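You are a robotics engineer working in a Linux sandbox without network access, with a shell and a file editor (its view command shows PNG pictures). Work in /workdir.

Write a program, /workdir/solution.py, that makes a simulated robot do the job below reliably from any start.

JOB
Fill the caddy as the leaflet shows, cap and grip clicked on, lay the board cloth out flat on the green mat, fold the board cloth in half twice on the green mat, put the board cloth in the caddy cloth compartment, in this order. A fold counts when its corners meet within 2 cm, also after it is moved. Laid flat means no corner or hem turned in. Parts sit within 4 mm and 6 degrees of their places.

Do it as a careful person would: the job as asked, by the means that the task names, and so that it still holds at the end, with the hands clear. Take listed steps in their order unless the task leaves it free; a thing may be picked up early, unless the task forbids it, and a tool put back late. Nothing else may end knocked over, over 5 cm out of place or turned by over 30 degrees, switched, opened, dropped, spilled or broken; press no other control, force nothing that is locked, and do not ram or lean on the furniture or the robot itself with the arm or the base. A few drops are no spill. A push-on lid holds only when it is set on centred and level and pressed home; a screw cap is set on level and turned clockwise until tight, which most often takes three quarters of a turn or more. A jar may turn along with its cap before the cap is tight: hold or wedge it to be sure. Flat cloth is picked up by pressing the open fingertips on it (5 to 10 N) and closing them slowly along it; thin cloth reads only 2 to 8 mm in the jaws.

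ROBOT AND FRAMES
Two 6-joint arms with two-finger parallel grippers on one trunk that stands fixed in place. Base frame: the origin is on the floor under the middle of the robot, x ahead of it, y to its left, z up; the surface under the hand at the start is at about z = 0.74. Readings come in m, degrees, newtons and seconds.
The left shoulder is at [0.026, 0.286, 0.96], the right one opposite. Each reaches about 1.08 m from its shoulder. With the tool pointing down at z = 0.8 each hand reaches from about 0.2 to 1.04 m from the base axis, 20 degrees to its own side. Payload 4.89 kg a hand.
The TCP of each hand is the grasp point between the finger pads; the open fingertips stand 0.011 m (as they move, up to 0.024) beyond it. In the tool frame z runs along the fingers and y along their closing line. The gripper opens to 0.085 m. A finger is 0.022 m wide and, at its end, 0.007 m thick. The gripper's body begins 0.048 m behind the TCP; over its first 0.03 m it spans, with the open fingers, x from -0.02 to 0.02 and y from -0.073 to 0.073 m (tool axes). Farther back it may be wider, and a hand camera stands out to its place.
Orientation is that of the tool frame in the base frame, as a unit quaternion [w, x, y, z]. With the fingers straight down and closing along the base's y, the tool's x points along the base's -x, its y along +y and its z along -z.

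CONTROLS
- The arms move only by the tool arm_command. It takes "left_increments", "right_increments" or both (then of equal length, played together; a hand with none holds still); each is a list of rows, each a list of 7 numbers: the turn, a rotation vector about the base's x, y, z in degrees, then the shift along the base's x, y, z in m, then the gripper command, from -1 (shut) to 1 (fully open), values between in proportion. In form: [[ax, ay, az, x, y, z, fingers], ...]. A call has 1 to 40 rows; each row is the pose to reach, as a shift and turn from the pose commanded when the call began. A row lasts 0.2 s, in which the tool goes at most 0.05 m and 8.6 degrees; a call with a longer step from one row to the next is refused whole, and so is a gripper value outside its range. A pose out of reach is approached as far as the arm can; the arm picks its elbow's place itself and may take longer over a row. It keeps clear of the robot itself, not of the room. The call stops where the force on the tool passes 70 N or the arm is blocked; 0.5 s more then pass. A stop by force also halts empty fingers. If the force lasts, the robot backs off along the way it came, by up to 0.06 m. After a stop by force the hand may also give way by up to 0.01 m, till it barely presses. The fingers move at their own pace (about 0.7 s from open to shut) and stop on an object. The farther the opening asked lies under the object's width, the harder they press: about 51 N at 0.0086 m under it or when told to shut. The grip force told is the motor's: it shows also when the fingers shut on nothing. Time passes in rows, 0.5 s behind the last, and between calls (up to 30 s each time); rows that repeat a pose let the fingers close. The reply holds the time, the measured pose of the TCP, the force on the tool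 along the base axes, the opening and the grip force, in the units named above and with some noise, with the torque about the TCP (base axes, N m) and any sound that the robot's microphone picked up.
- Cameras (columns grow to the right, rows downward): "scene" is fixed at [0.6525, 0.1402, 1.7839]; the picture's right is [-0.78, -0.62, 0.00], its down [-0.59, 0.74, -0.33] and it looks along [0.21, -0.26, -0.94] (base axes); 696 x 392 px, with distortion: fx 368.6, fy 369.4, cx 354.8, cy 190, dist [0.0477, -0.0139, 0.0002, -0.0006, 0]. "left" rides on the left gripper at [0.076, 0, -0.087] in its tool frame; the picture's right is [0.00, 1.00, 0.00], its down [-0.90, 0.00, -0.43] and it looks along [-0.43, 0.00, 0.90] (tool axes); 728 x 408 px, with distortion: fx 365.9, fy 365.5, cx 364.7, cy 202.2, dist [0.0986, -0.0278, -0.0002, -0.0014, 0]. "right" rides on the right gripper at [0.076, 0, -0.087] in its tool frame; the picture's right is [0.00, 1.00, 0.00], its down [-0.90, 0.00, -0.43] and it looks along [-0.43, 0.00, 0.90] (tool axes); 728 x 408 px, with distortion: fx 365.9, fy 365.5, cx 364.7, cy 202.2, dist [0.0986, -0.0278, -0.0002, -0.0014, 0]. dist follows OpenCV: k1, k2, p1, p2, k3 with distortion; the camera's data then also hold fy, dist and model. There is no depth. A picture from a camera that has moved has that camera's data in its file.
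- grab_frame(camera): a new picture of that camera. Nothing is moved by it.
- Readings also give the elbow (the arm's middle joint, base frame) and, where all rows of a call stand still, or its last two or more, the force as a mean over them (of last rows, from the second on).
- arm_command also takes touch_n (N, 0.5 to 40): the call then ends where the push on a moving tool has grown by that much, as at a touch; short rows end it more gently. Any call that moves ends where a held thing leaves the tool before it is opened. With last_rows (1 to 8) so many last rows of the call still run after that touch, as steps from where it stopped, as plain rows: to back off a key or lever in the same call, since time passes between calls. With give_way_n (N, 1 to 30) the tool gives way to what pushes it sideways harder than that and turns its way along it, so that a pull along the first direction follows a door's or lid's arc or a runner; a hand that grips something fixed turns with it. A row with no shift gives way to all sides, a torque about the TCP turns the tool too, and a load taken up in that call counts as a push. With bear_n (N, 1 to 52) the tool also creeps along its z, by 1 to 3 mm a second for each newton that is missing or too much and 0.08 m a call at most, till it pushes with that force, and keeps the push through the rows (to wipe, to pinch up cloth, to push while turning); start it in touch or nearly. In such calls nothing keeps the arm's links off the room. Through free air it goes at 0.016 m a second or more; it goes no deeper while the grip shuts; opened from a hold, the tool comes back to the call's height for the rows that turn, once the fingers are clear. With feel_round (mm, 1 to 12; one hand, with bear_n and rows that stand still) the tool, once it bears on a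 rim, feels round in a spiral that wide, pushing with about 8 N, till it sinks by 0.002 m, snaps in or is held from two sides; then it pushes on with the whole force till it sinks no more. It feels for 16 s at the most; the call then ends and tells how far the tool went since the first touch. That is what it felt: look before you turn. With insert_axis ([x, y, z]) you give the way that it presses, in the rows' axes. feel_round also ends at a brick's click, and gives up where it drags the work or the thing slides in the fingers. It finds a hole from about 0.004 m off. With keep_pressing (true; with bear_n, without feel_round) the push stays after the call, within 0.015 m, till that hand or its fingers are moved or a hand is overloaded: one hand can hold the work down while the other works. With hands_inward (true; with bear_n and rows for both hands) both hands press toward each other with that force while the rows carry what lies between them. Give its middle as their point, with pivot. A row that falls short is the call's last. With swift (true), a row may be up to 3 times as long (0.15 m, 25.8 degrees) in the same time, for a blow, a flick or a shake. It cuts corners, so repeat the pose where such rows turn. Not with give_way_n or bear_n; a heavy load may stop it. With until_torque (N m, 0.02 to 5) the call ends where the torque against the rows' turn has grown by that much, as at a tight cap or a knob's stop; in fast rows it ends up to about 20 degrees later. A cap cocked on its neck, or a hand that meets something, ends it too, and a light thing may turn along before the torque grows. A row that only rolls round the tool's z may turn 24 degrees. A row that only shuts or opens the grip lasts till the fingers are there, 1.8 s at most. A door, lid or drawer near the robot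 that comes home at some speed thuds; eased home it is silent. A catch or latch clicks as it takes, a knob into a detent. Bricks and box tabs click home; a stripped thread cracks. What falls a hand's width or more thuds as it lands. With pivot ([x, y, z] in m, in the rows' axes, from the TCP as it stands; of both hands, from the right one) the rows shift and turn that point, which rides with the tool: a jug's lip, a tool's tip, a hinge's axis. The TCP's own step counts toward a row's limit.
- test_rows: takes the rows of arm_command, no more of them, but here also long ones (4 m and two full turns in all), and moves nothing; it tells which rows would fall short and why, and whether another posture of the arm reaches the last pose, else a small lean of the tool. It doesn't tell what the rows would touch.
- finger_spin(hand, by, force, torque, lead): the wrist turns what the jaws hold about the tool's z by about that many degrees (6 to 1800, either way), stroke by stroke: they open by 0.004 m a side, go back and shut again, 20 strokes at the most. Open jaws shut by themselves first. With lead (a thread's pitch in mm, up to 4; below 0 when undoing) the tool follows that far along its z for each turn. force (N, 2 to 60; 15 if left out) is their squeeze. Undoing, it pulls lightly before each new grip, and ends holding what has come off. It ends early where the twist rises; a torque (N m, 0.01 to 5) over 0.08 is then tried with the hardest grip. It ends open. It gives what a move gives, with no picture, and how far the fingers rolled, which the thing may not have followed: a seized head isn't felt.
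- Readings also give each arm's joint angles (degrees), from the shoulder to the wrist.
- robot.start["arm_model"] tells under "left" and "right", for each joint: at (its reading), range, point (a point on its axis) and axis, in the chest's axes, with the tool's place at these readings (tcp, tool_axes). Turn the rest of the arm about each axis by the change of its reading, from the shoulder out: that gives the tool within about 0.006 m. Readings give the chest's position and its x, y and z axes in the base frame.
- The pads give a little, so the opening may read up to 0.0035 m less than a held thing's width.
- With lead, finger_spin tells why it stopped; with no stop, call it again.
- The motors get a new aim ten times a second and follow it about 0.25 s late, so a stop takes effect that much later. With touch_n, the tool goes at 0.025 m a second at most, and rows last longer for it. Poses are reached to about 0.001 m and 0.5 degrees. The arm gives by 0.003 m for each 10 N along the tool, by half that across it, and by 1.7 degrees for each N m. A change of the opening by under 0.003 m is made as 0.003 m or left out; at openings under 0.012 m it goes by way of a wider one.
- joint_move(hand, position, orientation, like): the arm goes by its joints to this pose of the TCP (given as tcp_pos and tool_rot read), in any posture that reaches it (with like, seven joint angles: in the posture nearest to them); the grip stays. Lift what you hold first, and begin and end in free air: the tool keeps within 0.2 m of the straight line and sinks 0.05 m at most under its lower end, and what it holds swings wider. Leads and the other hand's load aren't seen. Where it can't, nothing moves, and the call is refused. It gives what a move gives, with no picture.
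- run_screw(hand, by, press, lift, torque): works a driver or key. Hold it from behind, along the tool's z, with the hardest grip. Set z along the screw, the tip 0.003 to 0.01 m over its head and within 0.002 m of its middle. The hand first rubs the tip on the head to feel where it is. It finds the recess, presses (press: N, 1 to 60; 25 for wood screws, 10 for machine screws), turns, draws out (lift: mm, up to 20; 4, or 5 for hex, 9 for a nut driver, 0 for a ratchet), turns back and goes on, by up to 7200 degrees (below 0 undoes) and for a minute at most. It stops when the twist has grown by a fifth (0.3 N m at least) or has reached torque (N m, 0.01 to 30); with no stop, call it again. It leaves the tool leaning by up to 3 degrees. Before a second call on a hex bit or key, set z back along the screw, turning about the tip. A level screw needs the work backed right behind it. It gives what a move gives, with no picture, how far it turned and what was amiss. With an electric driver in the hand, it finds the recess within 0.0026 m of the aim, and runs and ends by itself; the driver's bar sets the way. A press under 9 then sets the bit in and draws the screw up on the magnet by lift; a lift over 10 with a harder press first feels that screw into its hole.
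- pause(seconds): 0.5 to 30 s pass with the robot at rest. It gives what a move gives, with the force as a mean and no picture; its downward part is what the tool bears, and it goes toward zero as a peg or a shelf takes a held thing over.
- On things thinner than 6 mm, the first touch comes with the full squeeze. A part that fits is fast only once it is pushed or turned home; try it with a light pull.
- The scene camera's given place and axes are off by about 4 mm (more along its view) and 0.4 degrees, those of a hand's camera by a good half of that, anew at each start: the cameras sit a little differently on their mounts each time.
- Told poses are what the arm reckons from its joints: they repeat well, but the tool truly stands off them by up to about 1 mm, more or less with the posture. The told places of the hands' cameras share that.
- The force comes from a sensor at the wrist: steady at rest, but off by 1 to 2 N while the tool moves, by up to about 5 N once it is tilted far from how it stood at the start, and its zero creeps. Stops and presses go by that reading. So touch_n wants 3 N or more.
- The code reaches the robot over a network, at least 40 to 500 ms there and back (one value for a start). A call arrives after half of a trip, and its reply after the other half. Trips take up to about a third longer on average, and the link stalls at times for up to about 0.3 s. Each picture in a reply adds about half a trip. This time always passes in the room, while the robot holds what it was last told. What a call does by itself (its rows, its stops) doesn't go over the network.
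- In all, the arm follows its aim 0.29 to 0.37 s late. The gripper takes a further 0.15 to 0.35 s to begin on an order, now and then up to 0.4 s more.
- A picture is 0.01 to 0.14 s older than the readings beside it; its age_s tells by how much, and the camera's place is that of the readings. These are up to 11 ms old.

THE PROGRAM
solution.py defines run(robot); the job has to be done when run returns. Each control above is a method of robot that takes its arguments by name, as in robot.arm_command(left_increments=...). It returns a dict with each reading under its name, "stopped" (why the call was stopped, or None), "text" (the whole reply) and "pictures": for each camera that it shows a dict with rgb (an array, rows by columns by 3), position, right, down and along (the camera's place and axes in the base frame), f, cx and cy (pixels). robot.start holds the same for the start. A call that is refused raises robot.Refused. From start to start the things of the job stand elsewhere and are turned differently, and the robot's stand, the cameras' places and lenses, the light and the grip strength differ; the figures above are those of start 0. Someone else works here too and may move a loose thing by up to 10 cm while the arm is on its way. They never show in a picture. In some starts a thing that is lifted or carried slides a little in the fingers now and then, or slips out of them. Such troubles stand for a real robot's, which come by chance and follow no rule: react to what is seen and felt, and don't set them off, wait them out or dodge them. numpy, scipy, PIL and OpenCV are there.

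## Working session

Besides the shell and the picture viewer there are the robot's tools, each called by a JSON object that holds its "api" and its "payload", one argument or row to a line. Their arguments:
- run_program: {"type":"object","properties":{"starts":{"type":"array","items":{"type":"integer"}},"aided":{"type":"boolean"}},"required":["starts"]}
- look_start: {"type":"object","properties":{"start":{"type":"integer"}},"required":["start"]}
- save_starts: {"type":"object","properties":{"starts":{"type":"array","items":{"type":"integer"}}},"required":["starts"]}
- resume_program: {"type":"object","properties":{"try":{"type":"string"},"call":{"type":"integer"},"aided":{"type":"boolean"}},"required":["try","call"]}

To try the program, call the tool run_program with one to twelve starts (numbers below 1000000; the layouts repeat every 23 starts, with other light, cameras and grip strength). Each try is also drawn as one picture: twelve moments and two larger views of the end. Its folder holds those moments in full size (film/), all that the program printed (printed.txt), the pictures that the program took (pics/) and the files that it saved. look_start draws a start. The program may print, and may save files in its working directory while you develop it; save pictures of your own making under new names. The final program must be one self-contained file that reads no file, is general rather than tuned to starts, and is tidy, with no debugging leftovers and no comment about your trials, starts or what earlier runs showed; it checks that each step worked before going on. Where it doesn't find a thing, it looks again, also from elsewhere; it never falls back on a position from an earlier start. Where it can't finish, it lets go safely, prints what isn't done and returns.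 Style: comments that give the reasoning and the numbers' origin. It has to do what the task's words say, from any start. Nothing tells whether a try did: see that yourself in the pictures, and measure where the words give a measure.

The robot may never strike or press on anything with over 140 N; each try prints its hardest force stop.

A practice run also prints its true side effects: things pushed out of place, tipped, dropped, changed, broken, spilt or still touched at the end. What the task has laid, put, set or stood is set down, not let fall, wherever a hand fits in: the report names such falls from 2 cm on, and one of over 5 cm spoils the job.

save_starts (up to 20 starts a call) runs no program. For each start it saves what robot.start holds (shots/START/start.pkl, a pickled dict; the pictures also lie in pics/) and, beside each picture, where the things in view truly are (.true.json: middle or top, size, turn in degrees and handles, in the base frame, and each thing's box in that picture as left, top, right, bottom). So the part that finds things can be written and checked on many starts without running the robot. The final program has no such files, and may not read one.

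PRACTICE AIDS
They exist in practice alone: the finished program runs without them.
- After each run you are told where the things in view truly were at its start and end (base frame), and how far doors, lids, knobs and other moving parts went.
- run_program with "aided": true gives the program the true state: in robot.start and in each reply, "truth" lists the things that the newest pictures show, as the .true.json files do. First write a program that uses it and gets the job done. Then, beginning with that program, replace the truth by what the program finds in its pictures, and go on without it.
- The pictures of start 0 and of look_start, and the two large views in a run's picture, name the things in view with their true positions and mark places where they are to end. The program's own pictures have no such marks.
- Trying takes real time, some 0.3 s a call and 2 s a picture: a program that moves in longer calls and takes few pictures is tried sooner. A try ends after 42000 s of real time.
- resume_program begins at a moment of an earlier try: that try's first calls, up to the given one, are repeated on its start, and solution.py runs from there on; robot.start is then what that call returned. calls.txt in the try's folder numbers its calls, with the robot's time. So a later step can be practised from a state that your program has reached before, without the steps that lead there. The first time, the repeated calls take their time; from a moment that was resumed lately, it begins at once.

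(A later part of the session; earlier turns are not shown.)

```bash
cd /workdir && ls && wc -l src/* && cat dev/build.sh && cat src/a_base.py
```

```text
__pycache__
dev
pics
runs
shots
solution.py
src
start0
  274 src/a_base.py
  150 src/b_things.py
  245 src/c_eyes.py
  235 src/c_see.py
  483 src/d_kit.py
    7 src/t_drag.py
   15 src/t_f.py
    8 src/t_kit.py
   38 src/t_lib.py
   24 src/t_survey.py
   46 src/t_truth.py
   12 src/z_dbg.py
 1537 total
#!/bin/bash
# build.sh files... -> solution.py
cd /workdir/src; for f in "$@"; do cat $f; echo; echo; done > ../solution.py; python3 -m py_compile ../solution.py && wc -l ../solution.py
"""Fill the board-care caddy, then spread, fold and stow the board cloth.

Lengths are in metres, angles in degrees, forces in newtons, all in the base frame.
A pose is a pair (position, rotation matrix).
"""
import cv2
import numpy as np
from scipy.optimize import linear_sum_assignment
from scipy.spatial.transform import Rotation
np.set_printoptions(precision=4, suppress=True, linewidth=170)  #DBG

LEFT, RIGHT = HANDS = ('left', 'right')
SIDE = {LEFT: -1, RIGHT: 1}
TABLE = 0.74
UP = np.array([0., 0., 1.])


class Trouble(Exception):
    """A step that did not work, even after it was tried again."""


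# ---------------------------------------------------------------- geometry

def unit(v):
    v = np.asarray(v, float)
    return v / np.maximum(np.linalg.norm(v, axis=-1, keepdims=True), 1e-12)


def norm(v):
    return np.linalg.norm(v, axis=-1)


def turn(vector):
    return Rotation.from_rotvec(vector, degrees=True).as_matrix()


def turn_of(R):
    return Rotation.from_matrix(R).as_rotvec(degrees=True)


def rx(angle):
    return turn(np.multiply.outer(angle, [1., 0., 0.]))


def ry(angle):
    return turn(np.multiply.outer(angle, [0., 1., 0.]))


def rz(angle):
    return turn(np.multiply.outer(angle, UP))


def at(xy, z):
    return np.array([xy[0], xy[1], z], float)


def bearing(v):
    return np.degrees(np.arctan2(v[1], v[0]))


def heading(angle):
    return np.array([np.cos(np.radians(angle)), np.sin(np.radians(angle))])


def wrap(angle, period=360):
    return (angle + period / 2) % period - period / 2


def grid(*axes):
    """Every combination of the given values, one to a row."""
    return np.stack(np.meshgrid(*axes, indexing='ij'), -1).reshape(-1, len(axes)).astype(float)


def tool(spin=0., lean=0., roll=0.):
    """Fingers down, leaning toward the bearing `spin`, with the camera on the side behind."""
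    return rz(spin) @ ry(-np.asarray(lean)) @ rx(roll) @ np.diag([-1., 1., -1.])


# ---------------------------------------------------------------- the arms' shape

# From robot.start["arm_model"]: the first joints stand here, upper arm and forearm span 0.817,
# the wrist is set off by 0.134 and 0.1, and the TCP lies 0.242 beyond it.
BASE = {LEFT: np.array([0.06, 0.42, 0.96]), RIGHT: np.array([0.06, -0.42, 0.96])}
MAX_STRETCH, MAX_ROLL = 0.806, 172
CAMERA, SIGHT = np.array([0.076, 0., -0.087]), unit([-0.43, 0., 0.90])
OPEN = 0.085


def wrist(hand, p, z):
    """The wrist's centre, the normal of the arm's plane and the middle wrist joint's axis."""
    centre = p - 0.242 * z
    d = centre - BASE[hand]
    offset = np.arcsin(np.minimum(0.134 / np.hypot(d[..., 0], d[..., 1]), 1))
    swing = np.arctan2(d[..., 1], d[..., 0]) - SIDE[hand] * offset
    normal = np.stack([-np.sin(swing), np.cos(swing), 0 * swing], -1)
    return centre, normal, unit(np.cross(z, normal))


def posture(hand, p, R):
    """How far the arm is stretched, and how far its last joint is rolled."""
    z, x = R[..., 2], R[..., 0]
    centre, normal, axis = wrist(hand, p, z)
    stretch = norm(centre - 0.1 * axis - SIDE[hand] * 0.134 * normal - BASE[hand])
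    return stretch, np.degrees(np.arctan2((np.cross(axis, x) * z).sum(-1), -(axis * x).sum(-1)))


def in_reach(hand, p, R):
    stretch, roll = posture(hand, p, R)
    return (stretch < MAX_STRETCH) & (abs(roll) < MAX_ROLL)


def rolled(hand, p, z, roll):
    """The orientation that has its fingers along z and the last joint at that roll."""
    x = turn(-z * roll) @ -wrist(hand, p, z)[2]
    return np.stack([x, np.cross(z, x), z], -1)


def tip(gap):
    """How far the fingertips stand beyond the TCP: they swing on 57 mm links, 11 to 24.5 mm."""
    return -0.0323 + np.sqrt(0.057 ** 2 - (gap / 2 - 0.005) ** 2)


def clearance(hand, p, R, gap, balls):
    """For each pose, the least room between the hand or forearm and the balls (x, y, z, radius)."""
    if not len(balls):
        return np.ones(len(p))
    X = balls[:, :3].astype(np.float32)
    q = ((X - p[:, None]) @ R).astype(np.float32)
    q[..., 1] = abs(q[..., 1])

    def box(low, high):
        return norm(np.maximum(np.maximum(np.float32(low) - q, q - np.float32(high)), 0))

    def link(a, b):
        d, e = X - a[:, None], (b - a)[:, None]
        share = np.clip((d * e).sum(-1) / (e * e).sum(-1), 0, 1)
        return norm(d - share[..., None] * e) - 0.045

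    centre, normal, axis = wrist(hand, p, R[..., 2])
    bend = centre - 0.1 * axis
    forearm = bend - SIDE[hand] * 0.134 * normal
    barrel = np.hypot(np.maximum(norm(q[..., :2]) - 0.039, 0),
                      np.maximum(abs(q[..., 2] + 0.18) - 0.105, 0))
    room = np.min([box([-0.011, gap / 2, -0.03], [0.011, gap / 2 + 0.012, tip(gap)]),  # fingers
                   box([-0.02, 0, -0.08], [0.02, gap / 2 + 0.03, -0.03]),              # knuckles
                   box([0.03, 0, -0.125], [0.10, 0.022, -0.07]),                       # camera
                   box([-0.056, 0, -0.128], [0, 0.018, -0.084]),                       # plug box
                   barrel, link(centre + 0.02 * axis, bend), link(bend, forearm),
                   link(forearm, forearm + 0.2 * unit(BASE[hand] - forearm))], 0)
    return (room - balls[:, 3]).min(1)


def lowest(p, R, gap):
    """The height of the hand's lowest point."""
    corners = np.vstack([grid([-0.011, 0.011], [-gap / 2 - 0.007, gap / 2 + 0.007], [tip(gap)]),
                         grid([-0.02, 0.02], [-gap / 2 - 0.03, gap / 2 + 0.03], [-0.03]),
                         grid([-0.056, 0.10], [-0.022, 0.022], [-0.075]),
                         grid([-0.04, 0.04], [-0.04, 0.04], [-0.08, -0.28])])
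    return p[..., 2] + (R[..., 2, :] @ corners.T).min(-1)


# ---------------------------------------------------------------- moving

class Arms:
    """Moves to poses in the base frame, on top of the robot's rows of increments."""

    def __init__(self, robot):
        self.robot, self.last = robot, robot.start
        self.gap = {hand: OPEN for hand in HANDS}   # the openings asked for
        self.heard = ''

    def pos(self, hand):
        return np.array(self.last[hand + '_tcp_pos'])

    def rot(self, hand):
        return Rotation.from_quat(np.roll(self.last[hand + '_tool_rot'], -1)).as_matrix()

    def pose(self, hand):
        return self.pos(hand), self.rot(hand)

    def opening(self, hand):
        return self.last[hand + '_finger_gap']

    def force(self, hand):
        return np.array(self.last.get(hand + '_mean force', self.last[hand + '_force']))

    def torque(self, hand):
        return np.array(self.last[hand + '_wrist_torque'])

    def send(self, paths, gaps=None, **options):
        """Play one pose to a row for each hand. True if every row was reached."""
        gaps, done = gaps or {}, 0
        count = len(next(iter(paths.values())))
        finished = True
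        while done < count and finished:
            rows = {}
            for hand, path in paths.items():
                p0, R0 = self.pose(hand)
                rows[hand] = []
                for k in range(done, min(done + 40, count)):
                    swing = turn_of(path[k][1] @ R0.T)
                    if norm(swing) > 165:   # a rotation vector would jump at half a turn
                        break
                    gap = gaps[hand][k] if hand in gaps else self.gap[hand]
                    rows[hand].append([*map(float, swing), *map(float, path[k][0] - p0),
                                       float(np.clip(2 * gap / OPEN - 1, -1, 1))])
            size = min(map(len, rows.values()))
            self.last = self.robot.arm_command(
                **{hand + '_increments': rows[hand][:size] for hand in rows}, **options)
            done += size
            self.heard += ''.join(line for line in self.last['text'].splitlines() if 'heard' in line)
            finished = not self.last['stopped'] and 'out of reach' not in self.last['text']
            self.tell(options)  #DBG
        self.gap.update({hand: gaps[hand][-1] for hand in gaps})
        return finished

    def tell(self, options):  #DBG
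        for l in self.last['text'].split('\n'):  #DBG
            if 'force on the tool changed' in l or ('touch_n' in options and 'touch' in l and 'sound' not in l): continue  #DBG
            if any(w in l for w in ('reach', 'sound', 'heard', 'stopped', 'click', 'went', 'left the')): dbg('   !', self.last['time'], l[:230])  #DBG

    def go(self, ways, step=0.045, hold=0, ease=False, **options):
        """Move each hand through its poses in straight lines, `step` to a row.

        The last joint's roll is blended, so that it never winds past its end. `hold` rows of
        standing still follow. An orientation of None keeps the one before.
        """
        ways = {hand: [way] if isinstance(way, tuple) else way for hand, way in ways.items()}
        paths = {hand: [] for hand in ways}
        now = {hand: self.pose(hand) for hand in ways}
        for leg in zip(*ways.values()):
            goal = {hand: (np.array(p, float), now[hand][1] if R is None else R)
                    for hand, (p, R) in zip(ways, leg)}
            rolls = {hand: (posture(hand, *now[hand])[1], posture(hand, *goal[hand])[1])
                     for hand in ways}
            count = 1
            for hand in ways:
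                length = norm(goal[hand][0] - now[hand][0])
                swing = np.degrees(np.arccos(min(1, now[hand][1][:, 2] @ goal[hand][1][:, 2])))
                # A row may turn by 8.6 degrees; the arm's own swing adds to the roll.
                count = max(count, length / step,
                            (abs(rolls[hand][1] - rolls[hand][0]) + swing) / 7.5 + 15 * length)
            count = int(np.ceil(count * (1.5 if ease else 1)))
            for hand in ways:
                (p0, R0), (p1, R1), (roll0, roll1) = now[hand], goal[hand], rolls[hand]
                for t in np.arange(1, count + 1) / count:
                    t = t * t * (3 - 2 * t) if ease else t
                    p, z = p0 + t * (p1 - p0), unit(R0[:, 2] + t * (R1[:, 2] - R0[:, 2]))
                    paths[hand].append((p, rolled(hand, p, z, roll0 + t * (roll1 - roll0))))
            now = goal
        return self.send({hand: path + path[-1:] * hold for hand, path in paths.items()}, **options)

    def move(self, hand, *poses, **options):
        return self.go({hand: list(poses)}, **options)

    def travel(self, hand, *poses):
        """Move through free air, and come to rest."""
        if not self.move(hand, *poses, hold=1) and self.last['stopped']:
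            raise Trouble(f'the {hand} hand was stopped on its way')

    def shift(self, hand, by, **options):
        return self.move(hand, (self.pos(hand) + by, None), **options)

    def grip(self, gaps, rows=1, hold=0, **options):
        """Bring the jaws to these openings, evenly over so many rows."""
        steps = {hand: [*np.linspace(self.gap[hand], gap, rows + 1)[1:], *[gap] * hold]
                 for hand, gap in gaps.items()}
        return self.send({hand: [self.pose(hand)] * (rows + hold) for hand in gaps}, steps, **options)

    def picture(self, camera):
        reply = self.robot.grab_frame(camera=camera)
        self.truth = reply.get('truth')  #DBG
        keep(self, reply['pictures'][camera], camera)  #DBG
        return reply['pictures'][camera]
```

```bash
cd /workdir && cat src/z_dbg.py src/b_things.py src/c_see.py
```

```text
import pickle, os  #DBG
_LOG = []  #DBG
_N = [0]  #DBG
def dbg(*a, loud=False):  #DBG
    line = ' '.join(('%.4f' % x if isinstance(x, float) else str(x)) for x in a)  #DBG
    open('log.txt', 'a').write(line + '\n')  #DBG
    if loud: print(line)  #DBG
def keep(arms, pic, camera):  #DBG
    _N[0] += 1; name = 'v%03d_%s' % (_N[0], camera)  #DBG
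    cv2.imwrite(name + '.png', pic['rgb'][:, :, ::-1])  #DBG
    pickle.dump(dict({k: v for k, v in pic.items() if k != 'rgb'}, truth=arms.truth, camera=camera, state={k: v for k, v in arms.last.items() if k.startswith(('left', 'right', 'time'))}), open(name + '.pkl', 'wb'))  #DBG
    dbg('  pic', name, arms.last['time'])  #DBG
# ---------------------------------------------------------------- the things of the kit
# Sizes were measured in close-ups from the hand camera. Each thing's origin is the middle
# of its foot, with z up.

def ring(radius, z, x=0., y=0., count=32):
    angles = np.arange(count) * 2 * np.pi / count
    return np.stack([x + radius * np.cos(angles), y + radius * np.sin(angles), z + 0 * angles], 1)


def balls_along(xs, ys, zs, radius):
    points = grid(xs, ys, zs)
    return np.c_[points, np.full(len(points), radius)]


class Shape:
    """A part: its convex outline, the balls that stand for it as an obstacle, and its grip."""

    def __init__(self, colour, outline, balls, width, height, length=None, grip_z=None,
                 plain=(), printed=(), foot=-1.):
        self.colour, self.outline, self.balls = colour, outline, balls
        self.width, self.height = width, height
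        self.length = length     # boxes only: along their x
        self.grip_z = grip_z     # tall parts only: where the TCP takes them
        self.plain = plain       # round parts only: heights that show the pure colour
        self.printed = printed   # spans of height where print or a white piece breaks the outline
        self.foot = foot         # seen from above, the outline below this is lost in glare and shadow


def box_shape(colour, height, inset=0.):
    half = np.array([0.0545, 0.0235])
    outline = np.vstack([grid(*np.outer(half - inset, [-1, 1]), [0]),
                         grid(*np.outer(half, [-1, 1]), [0.008, height])])
    balls = balls_along(np.linspace(-0.047, 0.047, 7), [-0.016, 0, 0.016], [0.014], 0.009)
    return Shape(colour, outline, balls, 2 * half[1], height, length=2 * half[0], foot=height - 0.005)


def round_shape(colour, profile, height, **more):
    radius = max(r for r, _ in profile)
    zs = np.arange(height - 0.006, 0, -0.012)
    balls = balls_along([0], [0], zs, radius)
    balls[:, 3] = np.interp(zs, [z for _, z in profile], [r for r, _ in profile])
    outline = np.vstack([ring(r, z) for r, z in profile])
    return Shape(colour, outline, balls, 2 * radius, height, **more)


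PENS = ('black pen', 'blue pen', 'red pen', 'green pen')
PEN_BAND = 0.098    # the white ring under a pen's cap
SHAPES = {
    'pad': box_shape('black', 0.014, inset=0.0009),
    'grip': box_shape('yellow', 0.022),
    'bottle': round_shape('teal', [(0.02, 0.001), (0.02, 0.076), (0.0175, 0.084), (0.0125, 0.089)],
                          0.116, grip_z=0.076, plain=(0.01, 0.07, 0.08),
                          printed=[(0.008, 0.062), (0.086, 1)], foot=0.01),
    'cap': round_shape('teal', [(0.0125, 0), (0.0125, 0.029), (0.0115, 0.03)], 0.03, plain=(0.01, 0.028)),
    **{pen: round_shape(pen.split()[0], [(0.0078, 0), (0.0078, 0.131), (0.0065, 0.134)], 0.134,
                        grip_z=0.121, plain=(0.115, 0.135), printed=[(0.029, 0.104)])
       for pen in PENS},
}
BOTTLE_NECK = np.vstack([ring(0.012, 0.089), ring(0.011, 0.103), ring(0.006, 0.116)])
RACK_FLOOR, RACK_TOP = 0.005, 0.031

# The caddy: a cloth compartment at -y, and at +y a block with the holes.
CADDY_HALF, CADDY_TOP, CADDY_FLOOR = np.array([0.105, 0.156]), 0.036, 0.004
COMPARTMENT = np.array([0., -0.052, CADDY_FLOOR])
RECESS, BOTTLE_HOLE = np.array([-0.0342, 0.0815, 0.031]), np.array([0.074, 0.104, 0.005])
PEN_HOLES = [np.array([-0.082 + 0.036 * k, 0.134, 0.005]) for k in range(4)]
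DOTS = [at(hole - [0, 0.0174, 0], CADDY_TOP) for hole in PEN_HOLES]
CADDY_MARKS = [*(ring(0.00865, CADDY_TOP - 0.001, *hole[:2]) for hole in PEN_HOLES),
               *(ring(0.0043, CADDY_TOP, *dot[:2]) for dot in DOTS),
               ring(0.021, CADDY_TOP - 0.001, *BOTTLE_HOLE[:2])]
MAT_HALF, MAT_Z = np.array([0.183, 0.167]), TABLE + 0.002
CADDY_BALLS = np.vstack([
    balls_along([-0.102, 0.102], np.arange(-0.153, 0.05, 0.017), [0.026], 0.006),
    balls_along(np.linspace(-0.102, 0.102, 13), [-0.153], [0.026], 0.006),
    balls_along(np.linspace(-0.095, 0.095, 10), np.linspace(0.057, 0.146, 5), [0.024], 0.012)])


class Thing:
    def __init__(self, name, p, R=None, sunk=-1., contents=()):
        self.name, self.p = name, np.array(p, float)
        self.R = np.eye(3) if R is None else R
        self.shape = SHAPES.get(name)
        self.sunk = sunk            # up to this height it is out of sight in a hole
        self.contents = contents    # the things that it carries, in its own frame
        self.match = self.views = 0

    def rated(self, match, views):
        self.match, self.views = match, views
        return self

    @property
    def yaw(self):
        return bearing(self.R[:, 0])

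    @property
    def upright(self):
        return self.R[2, 2] > 0.95

    @property
    def across(self):
        """The level axis at right angles to its length."""
        return unit(np.cross(UP, self.R[:, 0 if self.shape.length else 2]))

    @property
    def middle(self):
        return self.place([0, 0, self.shape.height / 2] if self.shape else [0, 0, 0])

    def place(self, local):
        """Points of the thing's own frame in the base frame."""
        return self.p + np.asarray(local, float) @ self.R.T

    def posed(self, p, R):
        return Thing(self.name, p, R, self.sunk, self.contents)

    def out_of(self, p, R):
        """This thing, given in the frame (p, R), in the base frame."""
        return self.posed(p + R @ self.p, R @ self.R)

    def into(self, p, R):
        return self.posed(R.T @ (self.p - p), R.T @ self.R)

    def carried(self):
        return [thing.out_of(self.p, self.R) for thing in self.contents]

    def moved(self, by):
        """The same thing, shifted by[:3] and turned by[3:] about its middle."""
        swing, middle = turn(by[3:]), self.middle
        return self.posed(middle + by[:3] + swing @ (self.p - middle), swing @ self.R)

    def pieces(self):
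        """The convex pieces by which it is known in a picture, with their colours."""
        if self.name == 'caddy':
            return [(mark, 'mark') for mark in CADDY_MARKS]
        if self.name == 'mat':
            return [(grid(*np.outer(MAT_HALF, [-1, 1]), [0]), 'mat')]
        return [(self.shape.outline, self.shape.colour)]

    def hides(self, other, eye):
        return (self.shape is not None and self.name != other.name
                and (other.shape is None or norm(self.middle - eye) < norm(other.middle - eye)))

    def balls(self):
        local = CADDY_BALLS if self.name == 'caddy' else self.shape.balls
        return np.c_[self.place(local[:, :3]), local[:, 3]]


def room_between(balls, others):
    if not len(others):
        return 1.
    return (norm(balls[:, None, :3] - others[:, :3]) - balls[:, None, 3] - others[:, 3]).min()
# ---------------------------------------------------------------- pictures

def looks(colour, rgb):
    """Which pixels have this colour. They are scaled so that the bare table reads 1, 1, 1.

    On that scale the grip reads 1.1, 0.87, 0.24, the cloth 0.88, 0.46, 0.21, the bottle
    0.28, 0.69, 0.68, the mat 0.29, 0.46, 0.39, the caddy 0.72, 0.75, 0.8 and the pad 0.3.
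    """
    total = rgb.sum(-1) + 0.05
    r, g, b = (rgb[..., k] / total for k in range(3))
    return {
        'yellow': lambda: (g - b > 0.15) & (g > 0.66 * r) & (r > g),
        'orange': lambda: (r - g > 0.12) & (g - b > 0.03) & (g < 0.68 * r),
        'red': lambda: (r - g > 0.2) & (g - b < 0.06),
        'green': lambda: (g - b > 0.13) & (g - r > 0.15),
        'blue': lambda: b - np.maximum(r, g) > 0.12,
        'teal': lambda: (b - r > 0.145) & (g - r > 0.13) & (b - g < 0.08),
        'mat': lambda: (g - r > 0.07) & (b - r < 0.16) & (g - b > 0.02) & (g - b < 0.15),
        'black': lambda: (total < 1.55) & (abs(g - r) < 0.06) & (abs(b - g) < 0.06),
        'ink': lambda: total < 1.9,
        'grey': lambda: (total > 1.2) & (b - r > 0.018) & (b - r < 0.08) & (abs(2 * g - r - b) < 0.04),
    }[colour]()


def tint(colour, rgb):
    """How much of the colour there is: 0 for any grey, about 1 for the thing that has it."""
    r, g, b = np.moveaxis(rgb, -1, 0) / (rgb.sum(-1) + 0.05)
    return {'yellow': (np.minimum(r, g) - b) / 0.23, 'teal': (np.minimum(g, b) - r) / 0.2,
            'red': (r - np.maximum(g, b)) / 0.45, 'green': (g - np.maximum(r, b)) / 0.2,
            'blue': (b - np.maximum(r, g)) / 0.35, 'mat': (g - r) / 0.16}[colour]


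def border(colour, inside, outside):
    """Whether a step from one colour to the next can be the border of a thing of that colour."""
    if colour == 'mark':    # a hole or a dot, in the caddy's plain top
        return (inside.min(-1) < 0.8 * outside.min(-1)) & (outside.min(-1) > 0.7 * outside.max(-1))
    if colour == 'black':   # also against the mat, and against the caddy's shaded walls
        return (looks('ink', inside) & (inside.min(-1) > 0.7 * inside.max(-1))
                & ((outside.sum(-1) > 1.3 * inside.sum(-1)) | looks('mat', outside)))
    # Glossy sides, seen at a glance, keep only a third of their colour.
    return (tint(colour, inside) > 0.27) & (tint(colour, outside) < 0.55 * tint(colour, inside))


class Picture:
    """A camera's picture. `mount` is that camera's error: three shifts, three turns."""

    def __init__(self, data, mount, hand=None):
        self.data, self.mount = data, mount
        self.axes = np.stack([data['right'], data['down'], data['along']], 1)
        rgb = cv2.GaussianBlur(data['rgb'].astype(np.float32), (0, 0), 0.7)
        plain = rgb[rgb.min(2) > 0.7 * rgb.max(2)]
        level = plain.sum(1)
        low, high = np.percentile(level, [65, 92])
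        self.rgb = rgb / np.median(plain[(level >= low) & (level <= high)], 0)
        self.size = np.array(rgb.shape[1::-1])
        self.free = np.ones(rgb.shape[:2], np.uint8)    # not covered by the hand's own fingers
        if hand:
            p, R, gap = hand
            for side in (-1, 1):
                pad = grid([-0.012, 0.012], [gap / 2 - 0.001, gap / 2 + 0.009], [tip(gap) + 0.001, -0.02])
                link = np.vstack([grid([-0.013, 0.013], [gap / 2 - 0.001, gap / 2 + 0.019], [tip(gap) - 0.022]),
                                  grid([-0.021, 0.021], [gap / 2 - 0.008, gap / 2 + 0.02], [tip(gap) - 0.04]),
                                  grid([-0.021, 0.021], [gap / 2 - 0.02, 0.075], [-0.06])])
                for points in (pad, link):
                    self.cover(self.free, p + points * [1, side, 1] @ R.T)

    @property
    def eye(self):
        return self.data['position'] + self.axes @ self.mount[:3]

    def rays(self, X, nudge=0):
        """Points in the camera's own frame."""
        mount = self.mount + nudge
        return ((X - self.data['position']) @ self.axes - mount[:3]) @ turn(mount[3:])

    def project(self, X, nudge=0):
        d = self.rays(np.asarray(X, float), nudge)
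        x, y = (d[..., k] / np.maximum(d[..., 2], 1e-3) for k in (0, 1))
        k1, k2, p1, p2, _ = self.data['dist']
        r2 = np.minimum(x * x + y * y, 2.)    # the lens's formula turns back outside the picture
        k = 1 + r2 * (k1 + r2 * k2)
        u = x * k + 2 * p1 * x * y + p2 * (r2 + 2 * np.minimum(x * x, 2))
        v = y * k + 2 * p2 * x * y + p1 * (r2 + 2 * np.minimum(y * y, 2))
        return np.stack([self.data['f'] * u + self.data['cx'],
                         self.data['fy'] * v + self.data['cy']], -1).clip(-3000, 3000)

    def cover(self, mask, X):
        cv2.fillConvexPoly(mask, cv2.convexHull(self.project(X).round().astype(np.int32)), 0)

    def sample(self, uv, image=None):
        uv = uv.astype(np.float32)
        return cv2.remap(self.rgb if image is None else image, uv[..., 0], uv[..., 1], cv2.INTER_LINEAR)

    def outline(self, thing, points, colour, reach, free):
        """Points of a convex piece's outline, their normals, and how far off the picture has them."""
        d = self.rays(thing.place(points))
        if d[:, 2].min() < 0.02:
            return None
        flat = self.data['f'] * d[:, :2] / d[:, 2:]
        a = cv2.convexHull(flat.astype(np.float32), returnPoints=False)[:, 0]
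        b = np.roll(a, -1)
        ends = np.cumsum(norm(flat[b] - flat[a]))
        along = np.arange(0.5, ends[-1], 3.)
        k = np.searchsorted(ends, along)
        share = 1 - (ends[k] - along) / norm(flat[b] - flat[a])[k]
        local = points[a[k]] + share[:, None] * (points[b[k]] - points[a[k]])
        normal = unit(flat[b] - flat[a])[k] @ [[0, -1], [1, 0]]
        uv = self.project(thing.place(local))
        shown = self.sample(uv[:, None] + normal[:, None] * [[-3], [3]], free).min(1) > 0
        clear = local[:, 2] >= max(thing.sunk, thing.shape.foot if thing.shape and thing.R[2, 2] > 0.99 else -1)
        for low, high in thing.shape.printed if thing.shape else ():
            clear &= (local[:, 2] < low) | (local[:, 2] > high)
        shown &= clear
        if not shown.any():
            return None
        local, normal, uv = local[shown], normal[shown], uv[shown]
        t = np.arange(-reach - 2, reach + 2.1, 0.5)
        rgb = self.sample(uv[:, None] + normal[:, None] * t[:, None])
        step = norm(rgb[:, 6:-2] - rgb[:, 2:-6])
        t = t[4:-4]
        score = step * border(colour, rgb[:, :-8], rgb[:, 8:]) * np.exp(-0.5 * (t / reach) ** 2)
        # The edge lies at the middle of the steepest stretch.
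        near = abs(t - t[score.argmax(1)][:, None]) < 1.6
        weight = near * np.maximum(step - 0.5 * (step * near).max(1, keepdims=True), 0) + 1e-9
        offset = (weight * t).sum(1) / weight.sum(1)
        found = score.max(1) > 0.015
        if colour == 'black':   # a line of shadow is dark as well, but only for a pixel or two
            found &= border(colour, *self.sample(uv[:, None] + normal[:, None] * (offset[:, None] + [-6, 2])[..., None]).swapaxes(0, 1))
        return local, normal, np.where(found, offset, np.nan), shown.sum() / clear.sum()


# How far a fit may move a thing from its first guess: three shifts, three turns.
STANDING = (0.05, 0.05, 1e-5, 0.005, 0.005, 20)
LYING = (0.05, 0.05, 0.003, 0.5, 0.5, 20)           # on the table, the mat or the caddy's floor
ANY_WAY = (0.05, 0.05, 0.02, 20, 20, 20)
IN_HAND = (0.0003, 0.0003, 0.01, 0.2, 0.2, 0.2)     # what slides, slides down


def fit(thing, pictures, freedom, others=(), reaches=(8, 5, 3, 2.5), calibrate=False):
    """Move a thing until its outline lies on the pictures' edges.

    `others` may hide it. With `calibrate` the camera's mount is fitted too. The result has
    `match`, the share of its outline in view that lies on an edge, and `views`, the sum over
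    the pictures and its pieces of the share that is in view.
    """
    frees = []
    for picture in pictures:
        frees.append(picture.free.copy())
        for other in [*others, *thing.carried()]:
            if other.hides(thing, picture.eye):
                picture.cover(frees[-1], other.place(other.shape.outline))
        for bottle in (other for other in [thing, *others] if other.name == 'bottle'):
            picture.cover(frees[-1], bottle.place(BOTTLE_NECK))
    # The mounts are off by some 2.5 mm and 0.25 degrees.
    sigma = np.array([*freedom, *([0.003] * 3 + [0.3] * 3 if calibrate else [])])
    nudges = np.diag(np.tile([1e-4] * 3 + [0.05] * 3, len(sigma) // 6))
    total = np.zeros(len(sigma))
    for reach in reaches:
        slopes, offsets, views = [], [], []
        for picture, free in zip(pictures, frees):
            found = [picture.outline(thing, points, colour, reach, free) for points, colour in thing.pieces()]
            found = [f for f in found if f is not None]
            if found:
                local, normal, offset = (np.concatenate([f[k] for f in found]) for k in range(3))
                uv = picture.project(thing.place(local))
                slopes.append(np.stack([
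                    ((picture.project(thing.moved(n[:6]).place(local), n[6:] if calibrate else 0) - uv)
                     * normal).sum(1) / n.sum() for n in nudges], 1))
                offsets.append(offset)
                views.append(sum(f[3] for f in found))
        if not offsets:
            return thing.rated(0, 0)
        J, r = np.vstack(slopes), np.concatenate(offsets)
        count, J, r = len(r), J[~np.isnan(r)], r[~np.isnan(r)]
        step = np.zeros(len(sigma))
        for scale in np.array([1, 0.5, 0.3, 0.3]) * reach:
            weight = 0.5 / (1 + ((r - J @ step) / scale) ** 2) ** 2
            step = np.linalg.solve(J.T * weight @ J + np.diag(sigma ** -2.),
                                   J.T @ (weight * r) - total / sigma ** 2)
        thing, total = thing.moved(step[:6]), total + step
        if calibrate:
            pictures[0].mount += step[6:]
    # Shadows and the gap round a seated part add some 0.7 mm to the picture's own blur.
    slack = 0.55 * reach + 0.0007 * pictures[-1].data['f'] / norm(thing.p - pictures[-1].eye)
    return thing.rated(np.sum(abs(r - J @ step) < slack) / count, sum(views))


class Plan:
    """A grid over the table, on which pictures are laid as seen from straight above."""

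    def __init__(self, low, high, cell):
        self.low, self.cell = np.array(low[:2], float), cell
        xs, ys = (np.arange(low[k], high[k], cell) for k in (0, 1))
        self.xy = grid(xs, ys).reshape(len(xs), len(ys), 2)

    def where(self, picture, z):
        return picture.project(np.dstack([self.xy, np.full(self.xy.shape[:2], z)]))

    def votes(self, pictures, colour, z):
        """For each cell, the share of the pictures that has the colour at this height."""
        yes, shown = 0, 0
        for picture in pictures:
            uv = self.where(picture, z)
            free = picture.sample(uv, picture.free) > 0
            yes, shown = yes + (looks(colour, picture.sample(uv)) & free), shown + 1. * free
        return (yes / np.maximum(shown, 1)).astype(np.float32)

    def read(self, image, xy):
        """The image's values at these places."""
        index = np.clip(((xy - self.low) / self.cell).round().astype(int), 0, np.array(image.shape) - 1)
        return image[index[..., 0], index[..., 1]]

    def blur(self, image, width):
        return cv2.GaussianBlur(np.float32(image), (0, 0), width / self.cell)

    def disc(self, radius):
        size = 2 * round(radius / self.cell) + 1
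        return cv2.getStructuringElement(cv2.MORPH_ELLIPSE, (size, size))

    def peaks(self, score, count, apart):
        top = (score == cv2.dilate(score, self.disc(apart))) & (score > 0.3 * score.max()) & (score > 0)
        return self.xy[top][np.argsort(-score[top])[:count]]

    def patches(self, mask, least, bridge):
        """The cells of each patch of at least that area, the largest first. Gaps are bridged."""
        mask = cv2.morphologyEx(np.uint8(mask), cv2.MORPH_CLOSE, self.disc(bridge / 2))
        _, labels, stats, _ = cv2.connectedComponentsWithStats(mask)
        areas = stats[1:, cv2.CC_STAT_AREA] * self.cell ** 2
        return [self.xy[labels == k + 1] for k in np.argsort(-areas) if areas[k] >= least]


def rectangle(xy):
    """The middle of the smallest rectangle round these points, and its long side's bearing."""
    corners = cv2.boxPoints(cv2.minAreaRect(xy.astype(np.float32)))
    return corners.mean(0), bearing(max(corners[1:3] - corners[:2], key=norm))
```

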